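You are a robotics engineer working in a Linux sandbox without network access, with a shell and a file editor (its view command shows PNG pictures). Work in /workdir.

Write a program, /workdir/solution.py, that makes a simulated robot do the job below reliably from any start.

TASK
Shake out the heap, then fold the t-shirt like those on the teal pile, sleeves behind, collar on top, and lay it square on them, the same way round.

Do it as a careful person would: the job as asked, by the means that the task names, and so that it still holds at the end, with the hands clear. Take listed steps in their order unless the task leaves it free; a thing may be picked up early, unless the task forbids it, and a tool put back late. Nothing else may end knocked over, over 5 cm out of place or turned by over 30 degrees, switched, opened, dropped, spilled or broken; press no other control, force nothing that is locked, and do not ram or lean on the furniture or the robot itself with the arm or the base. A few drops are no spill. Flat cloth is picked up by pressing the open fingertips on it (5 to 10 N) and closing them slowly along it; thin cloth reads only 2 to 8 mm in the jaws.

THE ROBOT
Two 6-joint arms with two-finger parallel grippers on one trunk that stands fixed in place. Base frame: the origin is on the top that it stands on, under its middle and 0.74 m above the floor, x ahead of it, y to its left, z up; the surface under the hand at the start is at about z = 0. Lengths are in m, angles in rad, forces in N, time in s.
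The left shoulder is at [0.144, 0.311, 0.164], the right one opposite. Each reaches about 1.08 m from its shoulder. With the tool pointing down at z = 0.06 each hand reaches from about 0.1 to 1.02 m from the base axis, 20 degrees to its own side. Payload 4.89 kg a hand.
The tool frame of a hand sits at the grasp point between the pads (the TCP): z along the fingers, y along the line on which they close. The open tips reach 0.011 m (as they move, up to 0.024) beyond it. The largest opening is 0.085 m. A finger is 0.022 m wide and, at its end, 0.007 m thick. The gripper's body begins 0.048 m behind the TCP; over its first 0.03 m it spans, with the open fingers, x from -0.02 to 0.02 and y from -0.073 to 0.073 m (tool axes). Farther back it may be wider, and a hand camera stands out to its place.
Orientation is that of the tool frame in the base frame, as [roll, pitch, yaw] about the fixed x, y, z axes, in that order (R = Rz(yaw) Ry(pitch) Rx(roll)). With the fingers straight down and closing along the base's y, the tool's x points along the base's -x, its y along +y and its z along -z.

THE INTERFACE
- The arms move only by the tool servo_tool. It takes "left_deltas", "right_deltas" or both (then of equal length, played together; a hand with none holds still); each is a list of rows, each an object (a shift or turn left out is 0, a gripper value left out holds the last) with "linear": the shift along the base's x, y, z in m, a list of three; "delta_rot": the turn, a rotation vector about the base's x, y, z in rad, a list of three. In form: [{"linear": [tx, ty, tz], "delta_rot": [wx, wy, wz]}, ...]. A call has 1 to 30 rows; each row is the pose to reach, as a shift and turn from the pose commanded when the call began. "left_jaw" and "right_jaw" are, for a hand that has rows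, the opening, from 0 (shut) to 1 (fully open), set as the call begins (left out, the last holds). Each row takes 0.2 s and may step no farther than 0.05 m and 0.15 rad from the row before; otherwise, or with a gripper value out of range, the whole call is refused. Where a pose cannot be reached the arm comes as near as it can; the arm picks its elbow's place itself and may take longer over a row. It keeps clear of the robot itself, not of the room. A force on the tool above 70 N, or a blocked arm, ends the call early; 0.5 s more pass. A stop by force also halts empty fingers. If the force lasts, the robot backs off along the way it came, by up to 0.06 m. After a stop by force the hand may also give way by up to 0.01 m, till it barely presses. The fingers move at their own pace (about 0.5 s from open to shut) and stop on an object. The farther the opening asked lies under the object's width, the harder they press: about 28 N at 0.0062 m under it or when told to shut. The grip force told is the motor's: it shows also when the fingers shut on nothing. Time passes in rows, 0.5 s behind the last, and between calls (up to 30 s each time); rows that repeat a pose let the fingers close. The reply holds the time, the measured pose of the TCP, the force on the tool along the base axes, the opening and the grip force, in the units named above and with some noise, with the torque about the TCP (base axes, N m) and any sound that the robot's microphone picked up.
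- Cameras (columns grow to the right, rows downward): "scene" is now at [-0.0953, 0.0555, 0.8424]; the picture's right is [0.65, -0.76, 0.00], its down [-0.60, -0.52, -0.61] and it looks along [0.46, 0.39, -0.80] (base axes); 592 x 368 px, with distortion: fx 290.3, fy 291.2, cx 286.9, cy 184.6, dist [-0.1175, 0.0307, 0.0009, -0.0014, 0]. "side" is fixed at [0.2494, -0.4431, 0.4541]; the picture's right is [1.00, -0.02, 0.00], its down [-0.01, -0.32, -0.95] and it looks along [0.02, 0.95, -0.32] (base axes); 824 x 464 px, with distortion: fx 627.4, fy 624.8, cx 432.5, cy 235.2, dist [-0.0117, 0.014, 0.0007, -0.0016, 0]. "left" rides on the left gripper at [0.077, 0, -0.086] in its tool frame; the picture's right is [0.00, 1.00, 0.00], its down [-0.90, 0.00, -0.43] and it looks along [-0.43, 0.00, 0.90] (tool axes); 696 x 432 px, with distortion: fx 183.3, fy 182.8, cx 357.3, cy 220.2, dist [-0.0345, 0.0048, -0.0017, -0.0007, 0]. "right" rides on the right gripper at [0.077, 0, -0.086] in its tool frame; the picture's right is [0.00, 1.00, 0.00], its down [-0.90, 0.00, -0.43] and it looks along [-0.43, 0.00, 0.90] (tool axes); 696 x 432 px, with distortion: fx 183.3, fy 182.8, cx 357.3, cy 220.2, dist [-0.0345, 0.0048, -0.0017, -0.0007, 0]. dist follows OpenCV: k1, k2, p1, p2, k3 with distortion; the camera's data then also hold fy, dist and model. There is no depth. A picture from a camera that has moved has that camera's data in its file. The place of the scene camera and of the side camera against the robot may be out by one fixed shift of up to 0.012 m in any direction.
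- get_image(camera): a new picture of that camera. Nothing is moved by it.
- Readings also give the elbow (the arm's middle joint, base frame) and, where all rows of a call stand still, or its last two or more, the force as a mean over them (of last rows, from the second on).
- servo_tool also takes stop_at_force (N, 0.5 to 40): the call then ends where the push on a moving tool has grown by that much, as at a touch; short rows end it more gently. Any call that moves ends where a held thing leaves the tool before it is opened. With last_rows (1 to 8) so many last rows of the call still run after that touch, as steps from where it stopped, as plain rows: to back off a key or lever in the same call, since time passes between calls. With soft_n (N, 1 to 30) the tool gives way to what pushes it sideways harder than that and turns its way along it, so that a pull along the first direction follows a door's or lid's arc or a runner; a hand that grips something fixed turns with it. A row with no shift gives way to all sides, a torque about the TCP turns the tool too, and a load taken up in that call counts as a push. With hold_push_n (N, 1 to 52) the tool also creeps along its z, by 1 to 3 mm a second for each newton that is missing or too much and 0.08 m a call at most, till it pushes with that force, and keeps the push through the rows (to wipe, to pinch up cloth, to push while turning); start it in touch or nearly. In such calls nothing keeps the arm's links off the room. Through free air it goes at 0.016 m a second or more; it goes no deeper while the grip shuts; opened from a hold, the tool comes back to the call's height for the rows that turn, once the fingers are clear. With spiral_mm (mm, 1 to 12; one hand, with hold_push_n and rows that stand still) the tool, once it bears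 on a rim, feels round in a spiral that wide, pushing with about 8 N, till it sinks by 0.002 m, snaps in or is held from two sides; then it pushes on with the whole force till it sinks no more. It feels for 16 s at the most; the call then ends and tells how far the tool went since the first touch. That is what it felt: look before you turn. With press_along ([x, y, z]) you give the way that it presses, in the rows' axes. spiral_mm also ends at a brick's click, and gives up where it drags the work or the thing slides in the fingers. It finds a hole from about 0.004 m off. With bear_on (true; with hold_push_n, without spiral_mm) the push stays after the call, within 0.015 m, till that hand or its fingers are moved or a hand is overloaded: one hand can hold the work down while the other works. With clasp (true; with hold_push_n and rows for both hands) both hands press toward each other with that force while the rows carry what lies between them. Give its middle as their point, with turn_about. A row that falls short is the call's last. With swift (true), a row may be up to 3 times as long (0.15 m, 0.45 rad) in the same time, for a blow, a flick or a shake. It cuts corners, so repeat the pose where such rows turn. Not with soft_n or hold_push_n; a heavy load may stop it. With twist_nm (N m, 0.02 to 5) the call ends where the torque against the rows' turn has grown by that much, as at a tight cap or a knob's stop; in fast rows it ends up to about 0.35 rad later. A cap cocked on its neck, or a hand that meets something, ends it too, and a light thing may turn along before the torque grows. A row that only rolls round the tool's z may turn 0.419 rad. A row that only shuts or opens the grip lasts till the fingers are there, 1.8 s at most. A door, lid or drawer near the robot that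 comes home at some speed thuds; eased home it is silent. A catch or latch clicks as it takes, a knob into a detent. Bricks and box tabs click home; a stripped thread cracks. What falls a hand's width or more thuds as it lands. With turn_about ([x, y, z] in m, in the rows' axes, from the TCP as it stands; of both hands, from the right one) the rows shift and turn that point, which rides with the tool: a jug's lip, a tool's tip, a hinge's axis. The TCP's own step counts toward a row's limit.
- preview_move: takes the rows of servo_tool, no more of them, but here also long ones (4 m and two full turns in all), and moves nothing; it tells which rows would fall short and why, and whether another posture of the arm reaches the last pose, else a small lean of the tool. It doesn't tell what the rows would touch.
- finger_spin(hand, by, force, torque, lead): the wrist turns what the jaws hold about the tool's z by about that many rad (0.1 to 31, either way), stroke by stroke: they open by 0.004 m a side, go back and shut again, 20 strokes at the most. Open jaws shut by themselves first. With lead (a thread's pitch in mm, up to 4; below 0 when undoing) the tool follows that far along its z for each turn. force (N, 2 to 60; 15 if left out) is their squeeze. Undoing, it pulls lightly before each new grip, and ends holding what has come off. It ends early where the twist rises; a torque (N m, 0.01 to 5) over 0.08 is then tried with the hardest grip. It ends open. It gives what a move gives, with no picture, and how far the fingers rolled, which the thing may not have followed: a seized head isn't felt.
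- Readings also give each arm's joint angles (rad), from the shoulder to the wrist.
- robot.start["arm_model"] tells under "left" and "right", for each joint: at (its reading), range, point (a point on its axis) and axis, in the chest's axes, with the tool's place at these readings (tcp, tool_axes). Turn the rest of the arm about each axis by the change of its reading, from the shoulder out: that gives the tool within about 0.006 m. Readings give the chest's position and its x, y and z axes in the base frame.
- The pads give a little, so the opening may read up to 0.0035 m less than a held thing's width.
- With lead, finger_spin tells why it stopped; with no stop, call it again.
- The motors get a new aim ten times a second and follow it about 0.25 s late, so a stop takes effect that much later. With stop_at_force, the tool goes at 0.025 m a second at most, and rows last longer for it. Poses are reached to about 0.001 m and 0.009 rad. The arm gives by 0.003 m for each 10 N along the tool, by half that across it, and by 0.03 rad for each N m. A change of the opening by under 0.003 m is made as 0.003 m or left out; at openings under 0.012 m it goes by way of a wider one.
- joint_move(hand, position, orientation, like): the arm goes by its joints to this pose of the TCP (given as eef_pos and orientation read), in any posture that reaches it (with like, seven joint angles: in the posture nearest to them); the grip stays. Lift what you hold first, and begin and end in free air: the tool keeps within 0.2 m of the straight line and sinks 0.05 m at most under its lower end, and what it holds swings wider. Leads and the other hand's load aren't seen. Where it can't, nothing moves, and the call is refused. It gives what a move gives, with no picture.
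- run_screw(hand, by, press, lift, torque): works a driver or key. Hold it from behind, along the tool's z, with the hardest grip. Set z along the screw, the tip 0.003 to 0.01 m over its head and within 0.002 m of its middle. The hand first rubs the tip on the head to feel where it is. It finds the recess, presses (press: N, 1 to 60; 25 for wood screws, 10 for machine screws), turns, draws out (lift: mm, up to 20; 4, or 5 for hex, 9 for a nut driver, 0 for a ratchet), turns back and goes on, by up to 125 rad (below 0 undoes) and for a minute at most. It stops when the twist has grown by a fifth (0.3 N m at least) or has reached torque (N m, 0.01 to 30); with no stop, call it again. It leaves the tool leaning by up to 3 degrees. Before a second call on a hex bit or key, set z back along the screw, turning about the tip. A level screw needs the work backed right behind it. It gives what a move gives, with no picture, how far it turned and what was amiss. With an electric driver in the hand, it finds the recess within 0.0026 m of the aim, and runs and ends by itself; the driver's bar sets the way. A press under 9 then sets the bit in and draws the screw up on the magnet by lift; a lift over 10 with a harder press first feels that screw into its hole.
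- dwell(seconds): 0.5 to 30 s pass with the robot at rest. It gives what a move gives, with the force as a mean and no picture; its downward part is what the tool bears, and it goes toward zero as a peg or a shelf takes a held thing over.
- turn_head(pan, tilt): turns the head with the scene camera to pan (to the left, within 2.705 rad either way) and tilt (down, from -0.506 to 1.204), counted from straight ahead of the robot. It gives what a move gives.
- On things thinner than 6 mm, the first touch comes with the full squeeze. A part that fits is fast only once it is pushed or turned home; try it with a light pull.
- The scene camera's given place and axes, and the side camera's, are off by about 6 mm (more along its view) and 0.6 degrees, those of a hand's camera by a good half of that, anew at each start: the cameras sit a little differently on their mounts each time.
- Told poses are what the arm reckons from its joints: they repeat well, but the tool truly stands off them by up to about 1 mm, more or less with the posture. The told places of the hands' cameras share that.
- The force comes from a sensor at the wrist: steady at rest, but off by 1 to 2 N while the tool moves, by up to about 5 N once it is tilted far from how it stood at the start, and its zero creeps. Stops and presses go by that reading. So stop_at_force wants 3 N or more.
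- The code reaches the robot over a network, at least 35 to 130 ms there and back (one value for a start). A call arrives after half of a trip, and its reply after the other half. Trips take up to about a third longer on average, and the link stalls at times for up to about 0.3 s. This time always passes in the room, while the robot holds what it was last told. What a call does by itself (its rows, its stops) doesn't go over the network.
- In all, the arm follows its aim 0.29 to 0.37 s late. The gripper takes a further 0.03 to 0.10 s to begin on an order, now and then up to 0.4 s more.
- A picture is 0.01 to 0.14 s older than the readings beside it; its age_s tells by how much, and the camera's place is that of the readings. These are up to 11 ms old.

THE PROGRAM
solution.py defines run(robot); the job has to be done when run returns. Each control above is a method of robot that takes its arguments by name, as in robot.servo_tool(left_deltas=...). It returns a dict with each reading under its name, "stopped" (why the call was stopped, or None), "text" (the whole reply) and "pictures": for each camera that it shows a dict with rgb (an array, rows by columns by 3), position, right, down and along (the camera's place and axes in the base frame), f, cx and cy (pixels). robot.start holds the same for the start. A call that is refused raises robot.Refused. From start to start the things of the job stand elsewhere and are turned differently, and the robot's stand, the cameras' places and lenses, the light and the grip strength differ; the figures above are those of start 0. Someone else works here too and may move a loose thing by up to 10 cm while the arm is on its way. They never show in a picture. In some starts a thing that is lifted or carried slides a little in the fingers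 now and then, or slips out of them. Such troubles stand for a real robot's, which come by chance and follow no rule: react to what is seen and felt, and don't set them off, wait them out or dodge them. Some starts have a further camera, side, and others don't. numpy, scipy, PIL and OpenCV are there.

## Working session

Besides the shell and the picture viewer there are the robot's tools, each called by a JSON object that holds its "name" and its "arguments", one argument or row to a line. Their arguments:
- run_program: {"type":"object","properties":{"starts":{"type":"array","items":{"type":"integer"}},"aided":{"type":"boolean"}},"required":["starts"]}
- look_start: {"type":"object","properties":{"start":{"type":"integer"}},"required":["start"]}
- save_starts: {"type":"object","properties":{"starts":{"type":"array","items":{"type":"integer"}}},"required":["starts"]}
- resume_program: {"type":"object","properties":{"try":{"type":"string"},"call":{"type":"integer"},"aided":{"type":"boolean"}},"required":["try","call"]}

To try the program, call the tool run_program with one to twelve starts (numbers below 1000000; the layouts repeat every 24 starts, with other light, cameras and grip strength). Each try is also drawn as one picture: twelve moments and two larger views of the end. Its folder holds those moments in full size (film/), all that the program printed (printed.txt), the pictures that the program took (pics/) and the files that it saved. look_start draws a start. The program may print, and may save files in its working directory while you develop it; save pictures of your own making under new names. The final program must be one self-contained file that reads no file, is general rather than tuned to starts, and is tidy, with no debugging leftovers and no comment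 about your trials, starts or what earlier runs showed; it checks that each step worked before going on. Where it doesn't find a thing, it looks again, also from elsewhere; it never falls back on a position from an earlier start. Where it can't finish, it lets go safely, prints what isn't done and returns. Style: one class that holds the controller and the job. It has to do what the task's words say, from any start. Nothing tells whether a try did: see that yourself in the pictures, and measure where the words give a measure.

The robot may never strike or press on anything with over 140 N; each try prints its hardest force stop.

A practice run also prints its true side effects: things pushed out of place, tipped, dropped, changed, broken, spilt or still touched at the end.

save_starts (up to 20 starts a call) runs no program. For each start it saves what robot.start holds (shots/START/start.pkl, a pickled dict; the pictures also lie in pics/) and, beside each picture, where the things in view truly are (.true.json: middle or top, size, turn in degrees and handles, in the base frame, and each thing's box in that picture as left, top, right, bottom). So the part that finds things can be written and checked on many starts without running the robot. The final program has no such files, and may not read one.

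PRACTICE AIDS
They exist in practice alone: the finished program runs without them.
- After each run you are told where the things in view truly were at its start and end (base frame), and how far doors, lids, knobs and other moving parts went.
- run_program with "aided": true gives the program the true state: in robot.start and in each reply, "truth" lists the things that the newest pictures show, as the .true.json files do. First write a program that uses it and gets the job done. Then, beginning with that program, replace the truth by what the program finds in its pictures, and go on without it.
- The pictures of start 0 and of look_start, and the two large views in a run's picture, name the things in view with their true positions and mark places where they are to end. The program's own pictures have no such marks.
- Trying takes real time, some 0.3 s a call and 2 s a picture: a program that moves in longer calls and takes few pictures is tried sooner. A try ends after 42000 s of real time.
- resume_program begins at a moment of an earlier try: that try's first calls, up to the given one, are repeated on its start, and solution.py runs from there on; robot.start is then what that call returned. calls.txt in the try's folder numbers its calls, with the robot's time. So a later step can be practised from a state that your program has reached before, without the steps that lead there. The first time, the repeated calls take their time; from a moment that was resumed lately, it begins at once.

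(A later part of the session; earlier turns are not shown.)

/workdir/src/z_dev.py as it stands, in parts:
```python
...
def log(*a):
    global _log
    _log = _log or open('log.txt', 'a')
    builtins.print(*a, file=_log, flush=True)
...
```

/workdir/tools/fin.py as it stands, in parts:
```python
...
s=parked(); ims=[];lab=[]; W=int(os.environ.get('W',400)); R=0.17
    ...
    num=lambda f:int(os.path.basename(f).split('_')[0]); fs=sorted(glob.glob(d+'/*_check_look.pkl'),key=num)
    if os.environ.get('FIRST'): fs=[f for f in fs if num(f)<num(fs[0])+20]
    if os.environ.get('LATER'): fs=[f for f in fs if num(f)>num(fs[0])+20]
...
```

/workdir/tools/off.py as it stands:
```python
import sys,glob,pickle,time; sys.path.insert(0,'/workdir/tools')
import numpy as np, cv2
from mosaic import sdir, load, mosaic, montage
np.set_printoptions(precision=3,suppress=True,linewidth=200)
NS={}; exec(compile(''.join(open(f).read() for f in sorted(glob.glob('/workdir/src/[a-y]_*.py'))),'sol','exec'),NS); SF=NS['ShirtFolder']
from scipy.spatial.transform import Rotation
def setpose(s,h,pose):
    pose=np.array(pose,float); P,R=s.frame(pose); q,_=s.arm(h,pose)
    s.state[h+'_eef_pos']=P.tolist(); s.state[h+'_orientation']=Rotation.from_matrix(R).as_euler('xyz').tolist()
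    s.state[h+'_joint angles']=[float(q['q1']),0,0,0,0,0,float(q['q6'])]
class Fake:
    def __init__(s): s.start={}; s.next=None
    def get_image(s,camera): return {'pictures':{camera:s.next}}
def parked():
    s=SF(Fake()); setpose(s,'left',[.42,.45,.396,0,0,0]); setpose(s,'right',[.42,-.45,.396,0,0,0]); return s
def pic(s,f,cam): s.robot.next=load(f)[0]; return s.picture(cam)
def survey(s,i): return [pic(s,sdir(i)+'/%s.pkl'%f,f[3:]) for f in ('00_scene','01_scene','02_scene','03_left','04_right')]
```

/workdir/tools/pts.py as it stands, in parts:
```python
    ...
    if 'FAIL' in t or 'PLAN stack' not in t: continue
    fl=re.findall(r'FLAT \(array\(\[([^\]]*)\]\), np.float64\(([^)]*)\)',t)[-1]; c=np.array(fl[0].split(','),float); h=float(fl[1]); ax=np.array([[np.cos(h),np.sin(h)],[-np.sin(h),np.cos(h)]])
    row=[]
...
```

{"name": "run_program", "arguments": {
  "starts": [1274,1278,1280,1281,1283,1286,1287,1288,1289,1293,1294,1295],
  "aided": true
}}

```text
start 1274: the program ran to its end; ended at 623 s after 323 calls; force stops 0; side effects: none; picture: runs/048_start1274/film.png
truly, at the start (base frame, m): snowflake t-shirt middle [0.294, 0.233, 0.032], its own corners (two of the hem, then the upper outer ends) [[0.22, 0.261, 0.001], [0.29, 0.239, 0.001], [0.3, 0.123, 0.001], [0.275, 0.326, 0.001]], the middle of its top edge [0.362, 0.179, 0.005], 21% lying open
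truly, at the end (base frame, m): snowflake t-shirt middle [0.092, -0.212, 0.055], its own corners (two of the hem, then the upper outer ends) [[0.164, -0.169, 0.043], [0.171, -0.241, 0.043], [0.121, -0.172, 0.063], [0.079, -0.195, 0.057]], the middle of its top edge [0.22, -0.23, 0.043], 28% lying open; folded teal t-shirt middle [0.11, -0.214, 0.031], turned -94.0 degrees; folded teal t-shirt middle [0.117, -0.217, 0.01], turned -96.0 degrees

start 1278: the program ran to its end; ended at 652 s after 324 calls; force stops 0; side effects: none; picture: runs/048_start1278/film.png
truly, at the start (base frame, m): snowflake t-shirt middle [0.256, 0.256, 0.032], its own corners (two of the hem, then the upper outer ends) [[0.184, 0.222, 0.001], [0.249, 0.256, 0.001], [0.339, 0.182, 0.001], [0.177, 0.307, 0.001]], the middle of its top edge [0.343, 0.266, 0.005], 20% lying open; mailer leaflet middle [0.569, 0.83, 0.113], turned -90.0 degrees
truly, at the end (base frame, m): snowflake t-shirt middle [0.038, -0.206, 0.057], its own corners (two of the hem, then the upper outer ends) [[0.113, -0.181, 0.046], [0.122, -0.232, 0.043], [0.07, -0.161, 0.063], [0.03, -0.229, 0.06]], the middle of its top edge [0.154, -0.2, 0.043], 25% lying open; folded teal t-shirt middle [0.064, -0.206, 0.031], turned -91.0 degrees; folded teal t-shirt middle [0.071, -0.206, 0.01], turned -92.0 degrees

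start 1280: the program ran to its end; ended at 675 s after 341 calls; force stops 0; side effects: none; picture: runs/048_start1280/film.png
truly, at the start (base frame, m): snowflake t-shirt middle [0.211, 0.247, 0.032], its own corners (two of the hem, then the upper outer ends) [[0.139, 0.214, 0.001], [0.204, 0.248, 0.001], [0.293, 0.173, 0.001], [0.132, 0.298, 0.001]], the middle of its top edge [0.298, 0.256, 0.005], 21% lying open
truly, at the end (base frame, m): snowflake t-shirt middle [0.057, -0.186, 0.055], its own corners (two of the hem, then the upper outer ends) [[0.139, -0.179, 0.044], [0.132, -0.244, 0.046], [0.104, -0.16, 0.063], [0.09, -0.147, 0.061]], the middle of its top edge [0.182, -0.205, 0.043], 27% lying open; folded teal t-shirt middle [0.076, -0.188, 0.031], turned -101.0 degrees; folded teal t-shirt middle [0.083, -0.194, 0.01], turned -102.0 degrees

start 1281: the program ran to its end; ended at 182 s after 74 calls; force stops 0; side effects: snow tee is still touched; picture: runs/048_start1281/film.png
truly, at the start (base frame, m): snowflake t-shirt middle [0.182, -0.235, 0.031], its own corners (two of the hem, then the upper outer ends) [[0.261, -0.229, 0.001], [0.189, -0.238, 0.001], [0.132, -0.136, 0.001], [0.238, -0.311, 0.001]], the middle of its top edge [0.098, -0.212, 0.005], 20% lying open; folded teal t-shirt middle [0.38, 0.118, 0.031], turned 91.0 degrees; folded teal t-shirt middle [0.372, 0.116, 0.01], turned 90.0 degrees
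truly, at the end (base frame, m): snowflake t-shirt middle [0.362, -0.265, 0.012], its own corners (two of the hem, then the upper outer ends) [[0.518, -0.067, 0.004], [0.208, -0.077, 0.002], [0.137, -0.351, 0.053], [0.583, -0.371, 0.044]], the middle of its top edge [0.371, -0.266, 0.007], 69% lying open

  File "solution.py", line 1239, in spread_out
    self.lay_anew(shape, heading, turns % 4 == 0)
    ~~~~~~~~~~~~~^^^^^^^^^^^^^^^^^^^^^^^^^^^^^^^^
  File "solution.py", line 1450, in lay_anew
    log('ANEW', stuck); super().lay_anew(shape, heading, stuck)
                        ~~~~~~~~~~~~~~~~^^^^^^^^^^^^^^^^^^^^^^^
  File "solution.py", line 1212, in lay_anew
    self.shake_out(shape, cuffs, BY_CUFFS)
    ~~~~~~~~~~~~~~^^^^^^^^^^^^^^^^^^^^^^^^
  File "solution.py", line 1459, in g
    try: r = f(self, *a, **k)
             ~^^^^^^^^^^^^^^^
  File "solution.py", line 1184, in shake_out
    self.carry(-6, -2)
    ~~~~~~~~~~^^^^^^^^
  File "solution.py", line 1413, in carry
    super().carry(first, last)
    ~~~~~~~~~~~~~^^^^^^^^^^^^^
  File "solution.py", line 762, in carry
    self.play(self.ease({hand: path[first:last] for hand, path in self.paths.items()}))
    ~~~~~~~~~^^^^^^^^^^^^^^^^^^^^^^^^^^^^^^^^^^^^^^^^^^^^^^^^^^^^^^^^^^^^^^^^^^^^^^^^^^
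  File "solution.py", line 628, in play
    raise RuntimeError(f"the {hand} hand fell short of its goal")
RuntimeError: the left hand fell short of its goal

During handling of the above exception, another exception occurred:

Traceback (most recent call last):
  File "solution.py", line 1470, in run
    try: Dev(Spy(robot)).do_job()
         ~~~~~~~~~~~~~~~~~~~~~~^^
  File "solution.py", line 1352, in do_job
    trouble = self.attempt(self.take_off, partial(self.fold_side, 1), partial(self.fold_side, -1),
  File "solution.py", line 1343, in attempt
    self.let_go()
    ~~~~~~~~~~~^^
  File "solution.py", line 1459, in g
    try: r = f(self, *a, **k)
             ~^^^^^^^^^^^^^^^
  File "solution.py", line 816, in let_go
    self.play(self.ease({hand: path[rest] + [0, 0, 0.015, 0, 0, 0] for hand, path in paths.items()}))
              ~~~~~~~~~^^^^^^^^^^^^^^^^^^^^^^^^^^^^^^^^^^^^^^^^^^^^^^^^^^^^^^^^^^^^^^^^^^^^^^^^^^^^^
  File "solution.py", line 871, in ease
    return self.solve(strokes)[1]
           ~~~~~~~~~~^^^^^^^^^
  File "solution.py", line 884, in solve
    bounds, best = self.cheapest(left)[:, None] + self.cheapest(right), (np.inf, None)
                   ~~~~~~~~~~~~~^^^^^^
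  File "solution.py", line 878, in cheapest
    total = (total[:, None] + stroke["change"][:, k - 1]).min(-1) + stroke["cost"][:, k]
                              ~~~~~~~~~~~~~~~~^^^^^^^^^^
IndexError: index 0 is out of bounds for axis 1 with size 0

start 1283: the program ran to its end; ended at 769 s after 383 calls; force stops 0; side effects: none; picture: runs/048_start1283/film.png
truly, at the start (base frame, m): snowflake t-shirt middle [0.319, 0.317, 0.032], its own corners (two of the hem, then the upper outer ends) [[0.242, 0.296, 0.001], [0.312, 0.319, 0.001], [0.387, 0.23, 0.001], [0.25, 0.381, 0.001]], the middle of its top edge [0.406, 0.311, 0.005], 20% lying open; mailer leaflet middle [0.619, 0.88, 0.113], turned -90.0 degrees
truly, at the end (base frame, m): snowflake t-shirt middle [0.111, -0.182, 0.055], its own corners (two of the hem, then the upper outer ends) [[0.196, -0.143, 0.043], [0.192, -0.223, 0.048], [0.168, -0.157, 0.058], [0.142, -0.204, 0.067]], the middle of its top edge [0.234, -0.178, 0.043], 27% lying open; folded teal t-shirt middle [0.125, -0.181, 0.031], turned -87.0 degrees; folded teal t-shirt middle [0.135, -0.178, 0.01], turned -88.0 degrees

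start 1286: the program ran to its end; ended at 740 s after 342 calls; force stops 0; side effects: none; picture: runs/048_start1286/film.png
truly, at the start (base frame, m): snowflake t-shirt middle [0.285, 0.288, 0.032], its own corners (two of the hem, then the upper outer ends) [[0.205, 0.28, 0.001], [0.278, 0.291, 0.001], [0.337, 0.191, 0.001], [0.227, 0.362, 0.001]], the middle of its top edge [0.369, 0.268, 0.005], 20% lying open; mailer leaflet middle [0.568, 0.83, 0.113], turned -90.0 degrees
truly, at the end (base frame, m): snowflake t-shirt middle [0.008, -0.2, 0.056], its own corners (two of the hem, then the upper outer ends) [[0.096, -0.172, 0.047], [0.07, -0.24, 0.059], [0.027, -0.278, 0.058], [0.038, -0.232, 0.074]], the middle of its top edge [0.127, -0.202, 0.043], 26% lying open; folded teal t-shirt middle [0.032, -0.196, 0.031], turned -96.0 degrees; folded teal t-shirt middle [0.038, -0.2, 0.01], turned -97.0 degrees

start 1287: the program ran to its end; ended at 639 s after 315 calls; force stops 0; side effects: none; picture: runs/048_start1287/film.png
truly, at the start (base frame, m): snowflake t-shirt middle [0.516, -0.359, 0.032], its own corners (two of the hem, then the upper outer ends) [[0.583, -0.317, 0.002], [0.524, -0.359, 0.001], [0.425, -0.298, 0.001], [0.602, -0.399, 0.001]], the middle of its top edge [0.432, -0.381, 0.005], 21% lying open; folded teal t-shirt middle [0.278, 0.037, 0.031], turned 158.0 degrees; folded teal t-shirt middle [0.276, 0.031, 0.01], turned 157.0 degrees
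truly, at the end (base frame, m): snowflake t-shirt middle [0.281, 0.055, 0.056], its own corners (two of the hem, then the upper outer ends) [[0.266, -0.017, 0.051], [0.21, -0.009, 0.049], [0.312, 0.017, 0.056], [0.239, 0.052, 0.069]], the middle of its top edge [0.227, -0.06, 0.043], 27% lying open; folded teal t-shirt middle [0.278, 0.037, 0.031], turned 158.0 degrees; folded teal t-shirt middle [0.276, 0.031, 0.01], turned 157.0 degrees

start 1288: the program ran to its end; ended at 608 s after 315 calls; force stops 0; side effects: none; picture: runs/048_start1288/film.png
truly, at the start (base frame, m): snowflake t-shirt middle [0.252, -0.312, 0.032], its own corners (two of the hem, then the upper outer ends) [[0.328, -0.289, 0.001], [0.26, -0.314, 0.001], [0.181, -0.228, 0.001], [0.324, -0.373, 0.001]], the middle of its top edge [0.165, -0.309, 0.005], 20% lying open; folded teal t-shirt middle [0.377, 0.182, 0.031], turned 75.0 degrees; folded teal t-shirt middle [0.371, 0.185, 0.01], turned 74.0 degrees
truly, at the end (base frame, m): snowflake t-shirt middle [0.4, 0.183, 0.058], its own corners (two of the hem, then the upper outer ends) [[0.316, 0.17, 0.051], [0.336, 0.24, 0.055], [0.361, 0.205, 0.055], [0.407, 0.179, 0.066]], the middle of its top edge [0.284, 0.219, 0.043], 26% lying open; folded teal t-shirt middle [0.383, 0.188, 0.031], turned 72.0 degrees; folded teal t-shirt middle [0.374, 0.187, 0.01], turned 72.0 degrees

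start 1289: the program ran to its end; ended at 716 s after 375 calls; force stops 0; side effects: none; picture: runs/048_start1289/film.png
truly, at the start (base frame, m): snowflake t-shirt middle [0.28, 0.212, 0.032], its own corners (two of the hem, then the upper outer ends) [[0.203, 0.23, 0.001], [0.275, 0.217, 0.001], [0.3, 0.104, 0.001], [0.249, 0.301, 0.001]], the middle of its top edge [0.355, 0.166, 0.005], 21% lying open; mailer leaflet middle [0.619, 0.88, 0.113], turned -90.0 degrees
truly, at the end (base frame, m): snowflake t-shirt middle [0.089, -0.205, 0.056], its own corners (two of the hem, then the upper outer ends) [[0.176, -0.182, 0.045], [0.169, -0.221, 0.045], [0.085, -0.212, 0.057], [0.084, -0.228, 0.06]], the middle of its top edge [0.215, -0.199, 0.043], 27% lying open; folded teal t-shirt middle [0.105, -0.204, 0.031], turned -93.0 degrees; folded teal t-shirt middle [0.112, -0.206, 0.01], turned -94.0 degrees

start 1293: the program ran to its end; ended at 923 s after 413 calls; force stops 0; side effects: none; picture: runs/048_start1293/film.png
truly, at the start (base frame, m): snowflake t-shirt middle [0.163, -0.175, 0.032], its own corners (two of the hem, then the upper outer ends) [[0.239, -0.198, 0.001], [0.168, -0.18, 0.001], [0.152, -0.065, 0.001], [0.187, -0.266, 0.001]], the middle of its top edge [0.092, -0.124, 0.005], 21% lying open; folded teal t-shirt middle [0.353, 0.182, 0.031], turned 84.0 degrees; folded teal t-shirt middle [0.346, 0.186, 0.01], turned 83.0 degrees
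truly, at the end (base frame, m): snowflake t-shirt middle [0.373, 0.186, 0.055], its own corners (two of the hem, then the upper outer ends) [[0.276, 0.09, 0.053], [0.27, 0.224, 0.052], [0.366, 0.125, 0.051], [0.341, 0.231, 0.059]], the middle of its top edge [0.257, 0.202, 0.043], 27% lying open; folded teal t-shirt middle [0.347, 0.189, 0.031], turned 87.0 degrees; folded teal t-shirt middle [0.343, 0.19, 0.01], turned 84.0 degrees
practice limit at shake_out

start 1294: the program ran to its end; ended at 998 s after 473 calls; force stops 0; side effects: none; picture: runs/048_start1294/film.png
truly, at the start (base frame, m): snowflake t-shirt middle [0.155, -0.236, 0.031], its own corners (two of the hem, then the upper outer ends) [[0.23, -0.213, 0.001], [0.161, -0.237, 0.001], [0.084, -0.149, 0.001], [0.225, -0.298, 0.001]], the middle of its top edge [0.067, -0.231, 0.005], 20% lying open; folded teal t-shirt middle [0.388, 0.197, 0.031], turned 73.0 degrees; folded teal t-shirt middle [0.382, 0.199, 0.01], turned 71.0 degrees
truly, at the end (base frame, m): snowflake t-shirt middle [0.4, 0.195, 0.055], its own corners (two of the hem, then the upper outer ends) [[0.313, 0.183, 0.044], [0.331, 0.234, 0.052], [0.36, 0.181, 0.055], [0.387, 0.193, 0.061]], the middle of its top edge [0.28, 0.223, 0.043], 28% lying open; folded teal t-shirt middle [0.387, 0.199, 0.031], turned 73.0 degrees; folded teal t-shirt middle [0.381, 0.201, 0.01], turned 72.0 degrees

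start 1295: the program ran to its end; ended at 877 s after 381 calls; force stops 0; side effects: none; picture: runs/048_start1295/film.png
truly, at the start (base frame, m): snowflake t-shirt middle [0.26, -0.327, 0.032], its own corners (two of the hem, then the upper outer ends) [[0.337, -0.347, 0.001], [0.266, -0.332, 0.001], [0.243, -0.218, 0.001], [0.29, -0.417, 0.001]], the middle of its top edge [0.187, -0.28, 0.005], 21% lying open; folded teal t-shirt middle [0.354, 0.112, 0.031], turned 102.0 degrees; folded teal t-shirt middle [0.346, 0.103, 0.01], turned 101.0 degrees
truly, at the end (base frame, m): snowflake t-shirt middle [0.374, 0.115, 0.057], its own corners (two of the hem, then the upper outer ends) [[0.283, 0.031, 0.045], [0.293, 0.14, 0.044], [0.329, 0.116, 0.047], [0.331, 0.105, 0.057]], the middle of its top edge [0.263, 0.084, 0.043], 25% lying open; folded teal t-shirt middle [0.354, 0.112, 0.031], turned 102.0 degrees; folded teal t-shirt middle [0.346, 0.103, 0.01], turned 101.0 degrees
```

```bash
cd /workdir; cat > tools/tl.sh <<'EOF'
for d in /workdir/runs/$1_*; do echo -n "${d: -4}:"; grep -E "^(STEP (shake_out|turn_over|halve|stack|take_off|check)|FAIL|GRIPS|ENOUGH)" $d/log.txt | awk '{ if ($1=="GRIPS") printf " [%s]", substr($3,2,4); else if ($1=="FAIL") printf " <%s>", substr($0,6,90); else printf " %s@%d", substr($2,1,4), $3 }' ; echo; done
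EOF
bash tools/tl.sh 048; grep -B22 "FAIL shake_out" runs/048_start1281/log.txt | cut -c1-220 | grep -v "servo_tool 1 "; grep -A3 "STAGE" runs/048_start1281/log.txt | tail -4 | cut -c1-200; python3 - <<'EOF'
t=open('/workdir/tools/fin.py').read()
t=t.replace("fs=[f for f in fs if num(f)<num(fs[0])+20]","fs=[f for k,f in enumerate(fs) if num(f)<=num(fs[0])+3*k]")
open('/workdir/tools/fin.py','w').write(t)
EOF
FIRST=1 tools/py tools/fin.py 048; cp view/a.png view/b.png; LATER=1 tools/py tools/fin.py 048
```

```text
1274: take@31 [0.39] shak@63 turn@108 turn@138 turn@175 halv@252 stac@275 <injected> <injected> take@320 shak@321 [0.39] shak@360 [0.27] shak@398 shak@434 turn@472 halv@548 stac@569 chec@620
1278: take@28 [0.39] shak@62 turn@120 halv@196 stac@220 <injected> <injected> take@265 shak@267 [0.27] shak@321 shak@363 turn@407 turn@433 shak@463 turn@507 halv@573 stac@595 chec@649
1280: take@29 [0.39] shak@61 turn@119 halv@195 stac@218 <injected> <injected> take@273 shak@274 [0.39] shak@324 [0.27] shak@367 shak@406 turn@448 shak@480 turn@517 halv@599 stac@622 chec@672
1281: take@27 [0.39] shak@59 turn@109 shak@138 <shake_out 182.4 the left hand fell short of its goal> <spread_out 182.4 the left hand fell short of its goal> <fold_side 182.4 the left hand fell short of its goal> <let_go 182.4 Traceback (most recent call last):>
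1283: take@26 [0.39] shak@59 turn@109 shak@142 turn@183 halv@252 stac@277 <injected> <injected> take@332 shak@333 [0.39] shak@377 [0.27] shak@419 [0.27] shak@461 [0.39] shak@501 turn@548 turn@580 turn@614 halv@690 stac@714 chec@767
1286: take@27 [0.39] shak@60 turn@116 halv@196 stac@223 <injected> <injected> take@275 shak@277 [0.39] shak@332 [0.39] shak@375 [0.27] shak@419 [0.39] shak@460 [0.39] shak@505 turn@550 turn@587 halv@669 stac@693 chec@737
1287: take@25 [0.39] shak@57 turn@104 shak@136 turn@180 halv@250 stac@276 <injected> <injected> take@325 shak@327 [0.39] shak@362 [0.27] shak@404 shak@449 turn@493 halv@571 stac@596 chec@637
1288: take@24 [0.39] shak@48 turn@95 halv@166 stac@187 <injected> <injected> take@241 shak@243 [0.39] shak@288 [0.27] shak@332 turn@378 shak@425 turn@465 halv@538 stac@562 chec@606
1289: take@27 [0.39] shak@59 turn@103 shak@130 turn@173 shak@206 turn@244 halv@315 stac@338 <injected> <injected> take@400 shak@401 [0.39] shak@439 [0.27] shak@483 shak@520 turn@562 halv@640 stac@664 chec@713
1293: take@24 [0.39] shak@55 turn@97 shak@126 turn@166 halv@244 stac@264 <injected> <injected> take@325 shak@326 [0.27] shak@378 [0.27] shak@423 [0.27] shak@493 [0.27] shak@545 [0.27] shak@605 turn@671 [0.39] shak@700 turn@756 halv@834 stac@862 chec@913 chec@917 take@921 shak@0
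1294: take@25 [0.39] shak@46 turn@95 halv@173 <halve 175.5 a sleeve is not folded in> halv@177 <halve 179.3 a sleeve is not folded in> take@181 [0.39] shak@183 [0.27] shak@224 [0.39] shak@269 [0.39] shak@308 turn@345 turn@375 turn@438 shak@470 turn@529 halv@606 stac@629 <injected> <injected> take@676 shak@678 [0.39] shak@723 [0.27] shak@761 shak@798 turn@839 halv@918 stac@943 chec@996
1295: take@26 [0.39] shak@58 turn@115 shak@147 <shake_out 197.3 the left hand fell short of its goal> <spread_out 197.3 the left hand fell short of its goal> <fold_side 197.3 the left hand fell short of its goal> turn@203 halv@284 stac@311 <injected> <injected> take@377 shak@378 [0.27] shak@442 [0.27] shak@480 [0.27] shak@519 [0.39] shak@576 [0.39] shak@620 turn@671 turn@704 halv@799 stac@823 chec@875
ANEW True
STEP shake_out 138.1 
STAGE [ 0.36 -0.22] 1.57 cpu 7
PLAN shake_out cost 3.3 apart 0.016
PLAN   left slack 0.019 [ 0.106 -0.187  0.006 -2.352  0.221  0.309] [ 0.165 -0.37   0.04  -2.641  0.651  0.053] spin -17 leans 0.38 0.65
PLAN   right slack 0.048 [ 0.522 -0.063  0.003 -0.252 -0.106  0.089] [ 0.555 -0.37   0.04  -0.541  0.231  0.051] spin -17 leans 0.14 0.24
    servo_tool 9 t 150.9 real 8 L [ 0.106 -0.187  0.134 -2.353  0.225  0.307] [-0.1, -1.4, 0.6] 0.0593 R [ 0.523 -0.063  0.13  -0.252 -0.104  0.095] [-0.2, -0.1, 0.4] 0.0597 
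    servo_tool 4 t 153.5 real 8 L [ 0.106 -0.187  0.006 -2.355  0.218  0.303] [-0.1, -0.7, 1.0] 0.0593 R [ 0.521 -0.063  0.004 -0.253 -0.109  0.087] [-0.4, 0.2, 0.5] 0.0597 
PINCH shake_out [0.0051, 0.0044]
    servo_tool 14 t 168.4 real 46 L [ 0.204 -0.028  0.397 -2.636  0.175  0.051] [0.1, -0.4, -0.4] 0.0044 R [ 0.514 -0.028  0.397 -0.537  0.032  0.046] [-0.5, 0.0, -0.6] 0.004 
    servo_tool 14 t 177.8 real 37 L [ 0.145 -0.029  0.4   -2.644  0.171  0.054] [-0.1, -0.4, -0.4] 0.0044 R [ 0.575 -0.03   0.4   -0.545  0.031  0.047] [-0.9, -0.4, -0.7] 0.004 
    servo_tool 14 t 182.4 real 56 L [ 0.145 -0.351  0.051 -2.639  0.736  0.057] [1.7, 1.3, -0.3] 0.0047 R [ 0.576 -0.368  0.04  -0.541  0.233  0.105] [-0.9, 0.4, -0.7] 0.004 
FAIL shake_out 182.4 the left hand fell short of its goal
STAGE [ 0.36 -0.22] 1.57 cpu 7
PLAN shake_out cost 3.3 apart 0.016
PLAN   left slack 0.019 [ 0.106 -0.187  0.006 -2.352  0.221  0.309] [ 0.165 -0.37   0.04  -2.641  0.651  0.053] spin -17 leans 0.38 0.65
PLAN   right slack 0.048 [ 0.522 -0.063  0.003 -0.252 -0.106  0.089] [ 0.555 -0.37   0.04  -0.541  0.231  0.051] spin -17 leans 0.14 0.24
1274 top 5 bot 2 L -9 R 1 cam h 0.39 off 0.00
1278 top -7 bot 5 L -4 R 6 cam h 0.39 off 0.00
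1280 top 6 bot 2 L -1 R 5 cam h 0.39 off 0.01
1283 top 6 bot 2 L 0 R 5 cam h 0.38 off 0.00
1286 top 1 bot 3 L 1 R 7 cam h 0.38 off 0.00
1287 top -5 bot 7 L -4 R 0 cam h 0.38 off 0.00
1288 top 6 bot 7 L 10 R 6 cam h 0.38 off 0.01
1289 top 4 bot 2 L 2 R -1 cam h 0.37 off 0.00
1293 top -6 bot 8 L 20 R 8 cam h 0.38 off 0.00
1294 top 5 bot 2 L -4 R -3 cam h 0.38 off 0.00
1295 top -5 bot 2 L 9 R 17 cam h 0.38 off 0.00
1274 top 6 bot 6 L 3 R -1 cam h 0.38 off 0.00
1278 top -9 bot 10 L -6 R -2 cam h 0.38 off 0.00
1280 top -0 bot 6 L -7 R 6 cam h 0.39 off 0.01
1283 top 6 bot 2 L 1 R 5 cam h 0.38 off 0.00
1286 top -4 bot 8 L -5 R 5 cam h 0.38 off 0.00
1287 top 8 bot 4 L -6 R 2 cam h 0.38 off 0.00
1288 top 4 bot 7 L -6 R 4 cam h 0.38 off 0.00
1289 top 10 bot 2 L -3 R -0 cam h 0.37 off 0.00
1293 top -11 bot 13 L 19 R 0 cam h 0.38 off 0.00
1294 top 11 bot 1 L -4 R 1 cam h 0.38 off 0.00
1295 top -9 bot 12 L 5 R -0 cam h 0.38 off 0.00
```

View /workdir/view/b.png

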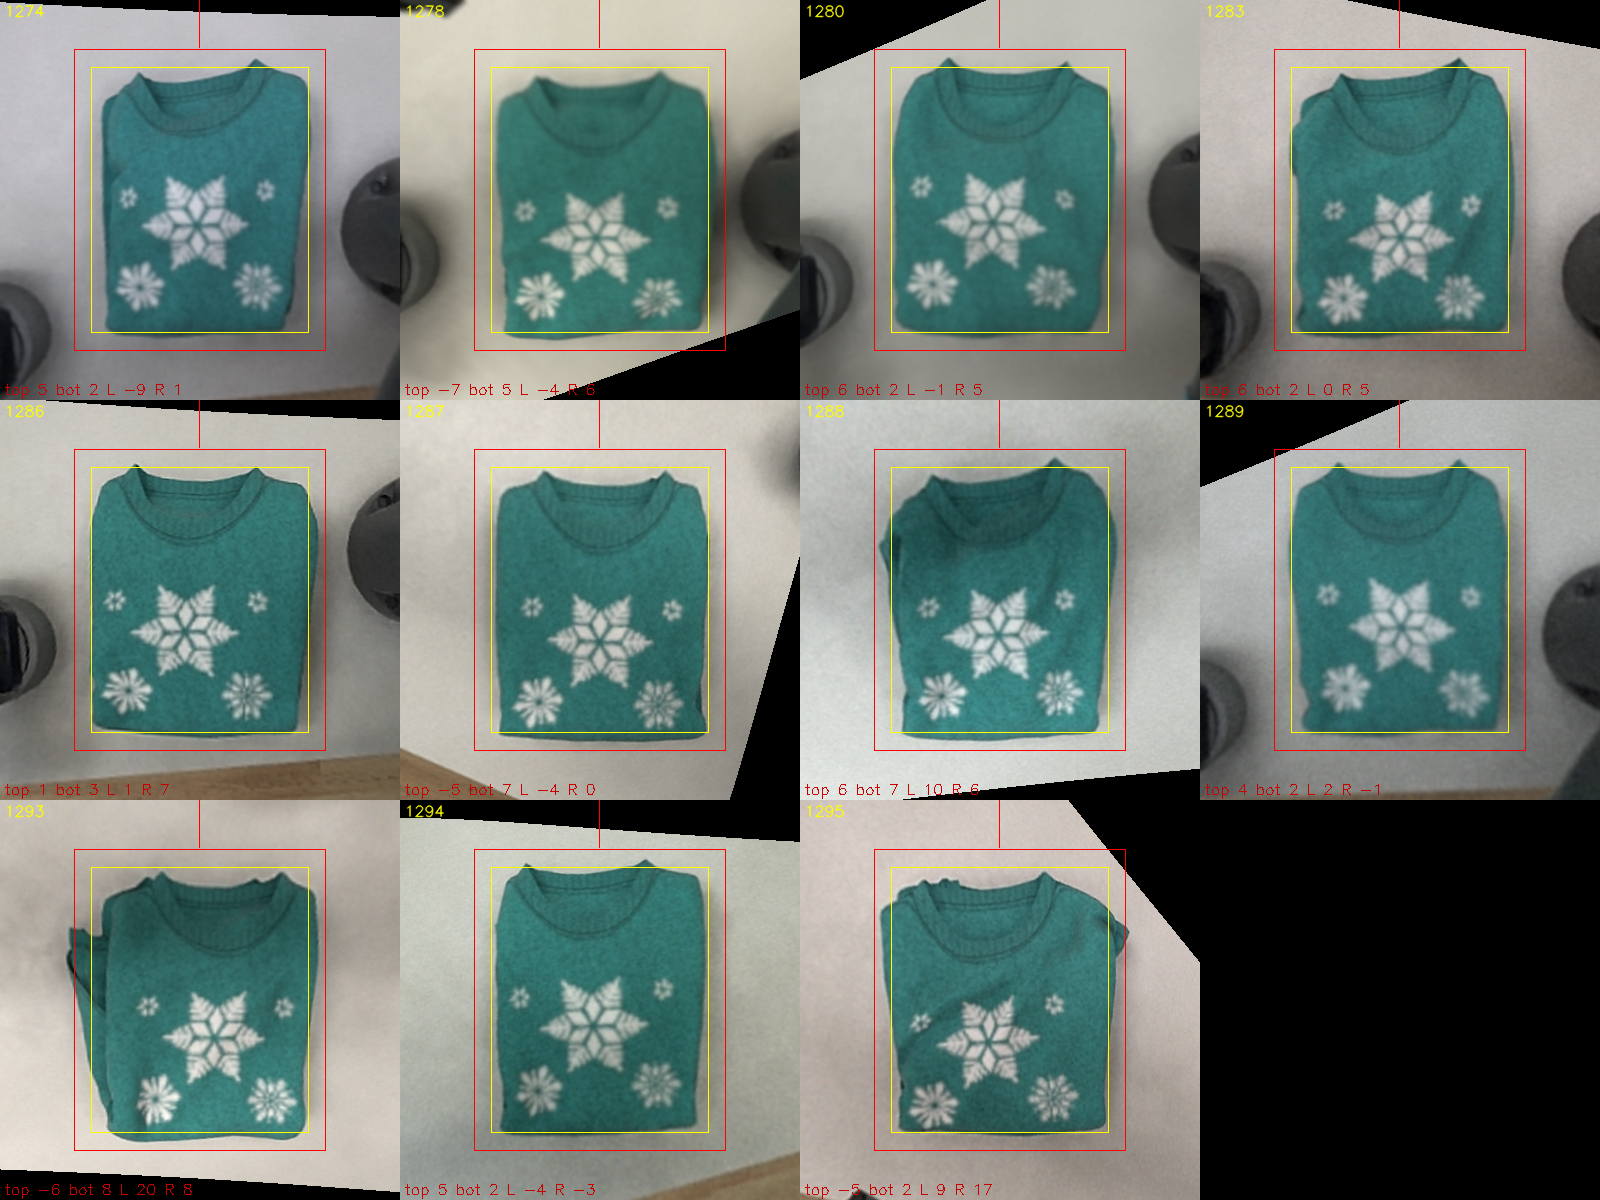

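View /workdir/view/a.png

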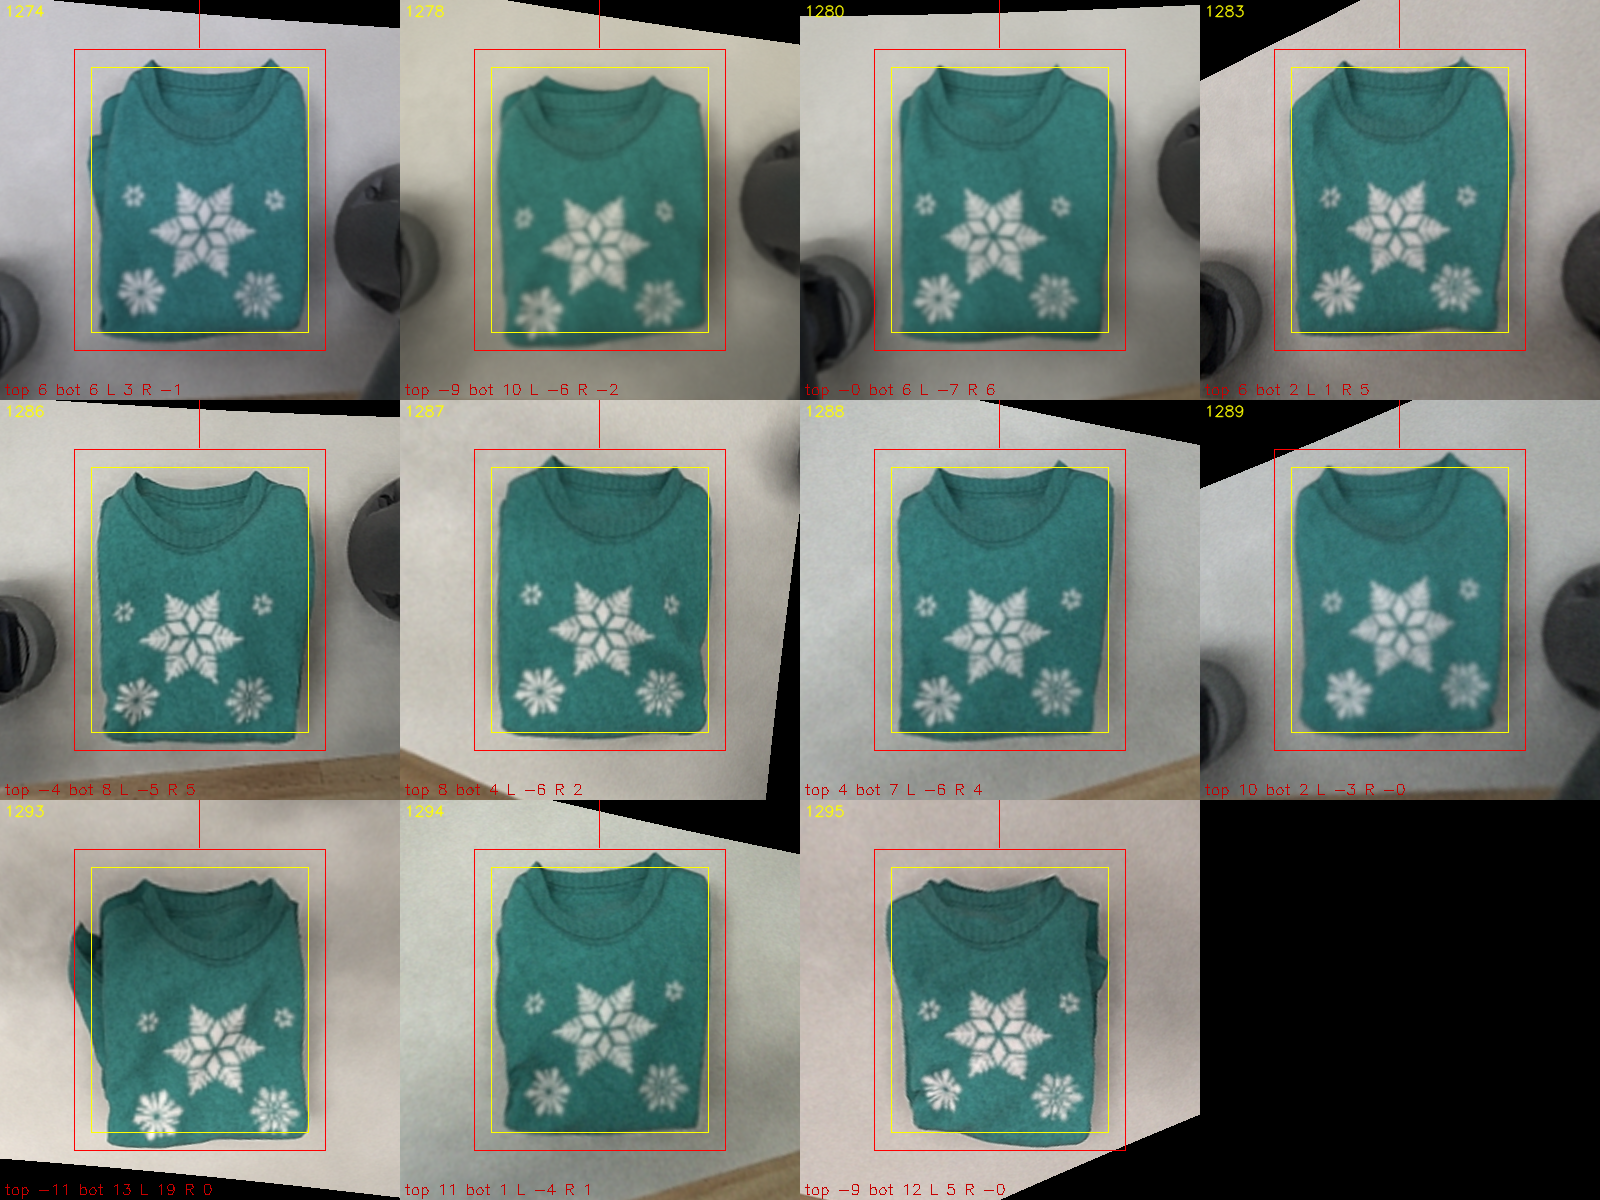

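```bash
cd /workdir && M="fold_side|halve|stack" tools/py tools/seq.py 048 1293,1295,1294 266 6; for n in 048_start1293 043_start1197 042_start1173; do echo == $n; grep -E "^(PLACE|DRIFT|BOX|SIZE|BRUSH|CHECK|PINCH (fold|halve|stack)|PLAN (halve|stack))" -A0 runs/$n/log.txt | grep -v "^--" | sed 's/np.float64//g;s/array//' | cut -c1-230;  grep -E "^PLAN (halve|stack)" -A2 runs/$n/log.txt | cut -c1-200; done
```

```text
== 048_start1293
BOX survey [0.355 0.177] 3.059 [0.219 0.178]
BOX survey [0.355 0.18 ] 3.055 [0.218 0.177]
PLACE [ 0.34 -0.15] 2.75 cpu 576
PINCH fold_side [0.0057, 0.0041]
DRIFT 1 [0.013 0.02 ] (([ 0.349, -0.145]), (2.760522404596912))
SIZE fold_side [0.447 0.34 ]
PINCH fold_side [0.0043, 0.0049]
DRIFT -1 [0.022 0.02 ] (([ 0.349, -0.145]), (2.760522404596912))
BOX halve [ 0.337 -0.14 ] 2.817 [0.45  0.167]
SIZE halve [0.45  0.176]
PLAN halve cost 3.9 apart 0.010
PINCH halve [0.0041, 0.0057]
BOX stack [ 0.429 -0.169] 2.802 [0.232 0.174]
SIZE stack [0.232 0.176]
PLAN stack cost 4.3 apart 0.015
PINCH stack [0.0076, 0.0081]
CHECK 299.6 over 0.031 along [ 0.002  0.001  0.006 -0.001  0.003] left [-0.004 -0.01  -0.007 -0.004 -0.002] scores [0.905 0.954 0.947 0.982 0.959] collar 0.001 middle 0.016
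BRUSH (-0.07, 0) (-0.008, 0)
CHECK 310.1 over 0.035 along [-0.001 -0.002  0.003 -0.004 -0.   ] left [-0.003 -0.01  -0.005 -0.003 -0.001] scores [0.923 0.853 0.948 0.982 0.957] collar 0.002 middle 0.018
BRUSH (0.055, (0.009698275374298782)) (0, (-0.024))
CHECK 321.2 over 0.023 along [0.004 0.005 0.004 0.003 0.003] left [-0.015 -0.018 -0.011 -0.016 -0.014] scores [0.901 0.876 0.968 0.984 0.946] collar -0.015 middle 0.005
CHECK 326.5 over 0.023 along [0.003 0.004 0.004 0.003 0.003] left [-0.015 -0.018 -0.011 -0.017 -0.014] scores [0.899 0.873 0.968 0.982 0.948] collar -0.016 middle 0.005
PINCH fold_side [0.0043, 0.0049]
DRIFT 1 [0.01  0.017] (([ 0.346, -0.149]), (2.769955794671215))
SIZE fold_side [0.446 0.343]
PINCH fold_side [0.0041, 0.0059]
DRIFT -1 [0.021 0.019] (([ 0.346, -0.149]), (2.769955794671215))
BOX halve [ 0.337 -0.141] 2.834 [0.446 0.169]
SIZE halve [0.446 0.178]
PLAN halve cost 6.7 apart 0.005
PINCH halve [0.0049, 0.0059]
BOX stack [0.348 0.189] 3.095 [0.22  0.178]
BOX stack [ 0.432 -0.168] 2.789 [0.237 0.173]
SIZE stack [0.237 0.176]
PLAN stack cost 3.6 apart 0.015
PINCH stack [0.0076, 0.0092]
CHECK 892.3 over 0.023 along [-0.003 -0.005  0.    -0.006 -0.002] left [-0.01  -0.015 -0.011 -0.01  -0.008] scores [0.889 0.942 0.954 0.979 0.972] collar -0.004 middle 0.014
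BRUSH (-0.07, 0) (-0.008, 0)
CHECK 902.8 over 0.027 along [-0.008 -0.01  -0.005 -0.011 -0.007] left [-0.008 -0.012 -0.009 -0.007 -0.006] scores [0.894 0.907 0.94  0.981 0.971] collar -0.002 middle 0.016
BRUSH (0.055, (0.007570196840222095)) (0, (-0.02014039368044419))
CHECK 913.7 over 0.023 along [-0.007 -0.007 -0.005 -0.009 -0.006] left [-0.014 -0.016 -0.012 -0.016 -0.012] scores [0.866 0.962 0.96  0.978 0.941] collar -0.012 middle 0.012
CHECK 915.4 over 0.023 along [-0.007 -0.008 -0.005 -0.009 -0.007] left [-0.015 -0.017 -0.012 -0.016 -0.012] scores [0.868 0.962 0.959 0.979 0.941] collar -0.012 middle 0.011
CHECK 919.0 over 0.023 along [-0.007 -0.007 -0.005 -0.009 -0.006] left [-0.015 -0.017 -0.012 -0.016 -0.012] scores [0.864 0.963 0.961 0.98  0.939] collar -0.012 middle 0.011
CHECK 922.8 over 0.023 along [-0.007 -0.007 -0.005 -0.008 -0.006] left [-0.015 -0.017 -0.012 -0.016 -0.012] scores [0.863 0.962 0.96  0.979 0.941] collar -0.012 middle 0.011
PLAN halve cost 3.9 apart 0.010
PLAN   left slack 0.010 [ 0.164 -0.02   0.003 -1.895  0.102  0.493] [ 0.502 -0.133  0.03  -1.895  0.417  0.06 ] spin 0 leans 0.50 0.42
PLAN   right slack 0.005 [ 0.127 -0.131 -0.001  1.246 -0.017  0.138] [ 0.465 -0.244  0.03   1.246  0.417 -0.34 ] spin 0 leans 0.14 0.54
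--
PLAN stack cost 4.3 apart 0.015
PLAN   left slack 0.020 [ 0.364 -0.08   0.006 -1.91   0.025  0.521] [ 0.422  0.237  0.08  -1.682 -0.149  0.217] spin 13 leans 0.52 0.26
PLAN   right slack 0.017 [ 0.323 -0.197  0.002  1.232 -0.1    0.168] [ 0.408  0.114  0.08   1.459 -0.149 -0.183] spin 13 leans 0.20 0.24
--
PLAN halve cost 6.7 apart 0.005
PLAN   left slack 0.013 [ 0.163 -0.023  0.003 -1.879  0.094  0.495] [ 0.498 -0.13   0.03  -1.879  0.419  0.067] spin 0 leans 0.50 0.42
PLAN   right slack 0.018 [ 0.127 -0.137  0.001  0.763  0.195  0.158] [ 0.462 -0.243  0.03   0.763  0.435 -0.308] spin 0 leans 0.25 0.53
--
PLAN stack cost 3.6 apart 0.015
PLAN   left slack 0.041 [ 0.365 -0.078  0.005 -1.923 -0.011  0.404] [ 0.413  0.248  0.08  -1.643 -0.008  0.152] spin 16 leans 0.40 0.15
PLAN   right slack 0.010 [ 0.322 -0.194  0.001  1.219 -0.141  0.052] [ 0.404  0.125  0.08   1.499 -0.15  -0.189] spin 16 leans 0.15 0.24
== 043_start1197
BOX survey [0.351 0.18 ] 3.062 [0.215 0.173]
BOX survey [0.355 0.181] 3.061 [0.219 0.178]
PLACE [ 0.34 -0.15] 2.75 cpu 578
PINCH fold_side [0.0055, 0.0064]
DRIFT 1 [0.017 0.017] (([ 0.338, -0.152]), (2.7312486723523586))
SIZE fold_side [0.447 0.334]
PINCH fold_side [0.0055, 0.004]
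DRIFT -1 [0.022 0.021] (([ 0.338, -0.152]), (2.7312486723523586))
BOX halve [ 0.329 -0.144] 2.778 [0.449 0.164]
SIZE halve [0.449 0.178]
PLAN halve cost 3.7 apart 0.004
PINCH halve [0.004, 0.0068]
BOX stack [ 0.414 -0.177] 2.760 [0.215 0.171]
SIZE stack [0.215 0.177]
PLAN stack cost 3.7 apart 0.013
PINCH stack [0.0079, 0.0099]
CHECK 235.5 over 0.010 along [ 0.002  0.002  0.006 -0.002  0.002] left [ 0.004 -0.     0.001  0.003  0.004] scores [0.921 0.972 0.944 0.935 0.978] aside 0.003
BRUSH (-0.07, 0) (-0.008, 0)
CHECK 245.5 over 0.012 along [-0.002 -0.002  0.002 -0.006 -0.001] left [ 0.002 -0.002  0.001  0.003  0.003] scores [0.926 0.926 0.916 0.963 0.97 ] aside 0.002
CHECK 247.3 over 0.012 along [-0.002 -0.002  0.002 -0.006 -0.001] left [ 0.003 -0.001  0.002  0.003  0.004] scores [0.926 0.927 0.922 0.964 0.972] aside 0.003
PLAN halve cost 3.7 apart 0.004
PLAN   left slack 0.011 [ 0.163 -0.02   0.003 -1.935  0.122  0.489] [ 0.487 -0.143  0.03  -1.935  0.411  0.263] spin 0 leans 0.50 0.49
PLAN   right slack 0.016 [ 0.123 -0.126 -0.001  1.207 -0.012  0.138] [ 0.446 -0.25   0.03   1.207  0.553 -0.298] spin 0 leans 0.14 0.63
--
PLAN stack cost 3.7 apart 0.013
PLAN   left slack 0.030 [ 0.358 -0.09   0.006 -1.952  0.047  0.52 ] [ 0.42   0.236  0.077 -1.677 -0.008  0.157] spin 16 leans 0.52 0.16
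PLAN   right slack 0.028 [ 0.313 -0.202  0.002  1.19  -0.093  0.172] [ 0.407  0.116  0.077  1.465 -0.149 -0.184] spin 16 leans 0.20 0.24
== 042_start1173
BOX survey [0.355 0.176] 3.057 [0.218 0.176]
BOX survey [0.353 0.181] 3.057 [0.218 0.177]
PLACE [ 0.3  -0.15] 2.75 cpu 340
PINCH fold_side [0.0048, 0.004]
DRIFT 1 [0.017 0.017] (([ 0.299, -0.147]), (2.7596775490617844))
SIZE fold_side [0.437 0.294]
PINCH fold_side [0.004, 0.0048]
DRIFT -1 [0.02  0.018] (([ 0.299, -0.147]), (2.7596775490617844))
BOX halve [ 0.288 -0.141] 2.798 [0.439 0.16 ]
SIZE halve [0.439 0.17 ]
PLAN halve cost 4.0 apart 0.016
PINCH halve [0.0061, 0.0064]
BOX stack [ 0.368 -0.17 ] 2.790 [0.215 0.165]
SIZE stack [0.215 0.169]
PLAN stack cost 4.9 apart 0.006
PINCH stack [0.0083, 0.0083]
CHECK 303.4 over 0.009 along [0.012 0.012 0.018 0.008 0.016] left [0.009 0.001 0.003 0.01  0.011] scores [0.879 0.918 0.946 0.972 0.97 ] aside 0.013
BRUSH (-0.07, 0) (-0.008, 0)
CHECK 313.7 over 0.009 along [0.007 0.008 0.014 0.004 0.011] left [ 0.007 -0.001  0.002  0.009  0.008] scores [0.852 0.847 0.929 0.975 0.957] aside 0.010
BRUSH (0.055, (0.005141354769385084)) (0, (-0.01528270953877017))
CHECK 324.6 over 0.010 along [0.012 0.015 0.017 0.011 0.015] left [ 0.001 -0.002 -0.001  0.002  0.001] scores [0.932 0.927 0.926 0.985 0.971] aside -0.002
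CHECK 326.6 over 0.010 along [0.012 0.015 0.017 0.011 0.015] left [ 0.001 -0.003 -0.001  0.002  0.001] scores [0.93  0.927 0.927 0.985 0.969] aside -0.002
PLAN halve cost 4.0 apart 0.016
PLAN   left slack 0.000 [ 0.121 -0.023  0.005 -1.915  0.154  0.609] [ 0.436 -0.135  0.03  -1.915  0.414  0.272] spin 0 leans 0.63 0.50
PLAN   right slack 0.019 [ 0.084 -0.126 -0.001  1.227 -0.014  0.138] [ 0.399 -0.239  0.03   1.227  0.414 -0.348] spin 0 leans 0.14 0.54
--
PLAN stack cost 4.9 apart 0.006
PLAN   left slack 0.006 [ 0.306 -0.086  0.008 -1.922  0.074  0.638] [ 0.415  0.234  0.073 -1.655 -0.149  0.213] spin 15 leans 0.64 0.26
PLAN   right slack 0.032 [ 0.266 -0.194  0.002  1.219 -0.098  0.169] [ 0.406  0.119  0.073  1.487 -0.149 -0.187] spin 15 leans 0.20 0.24
```

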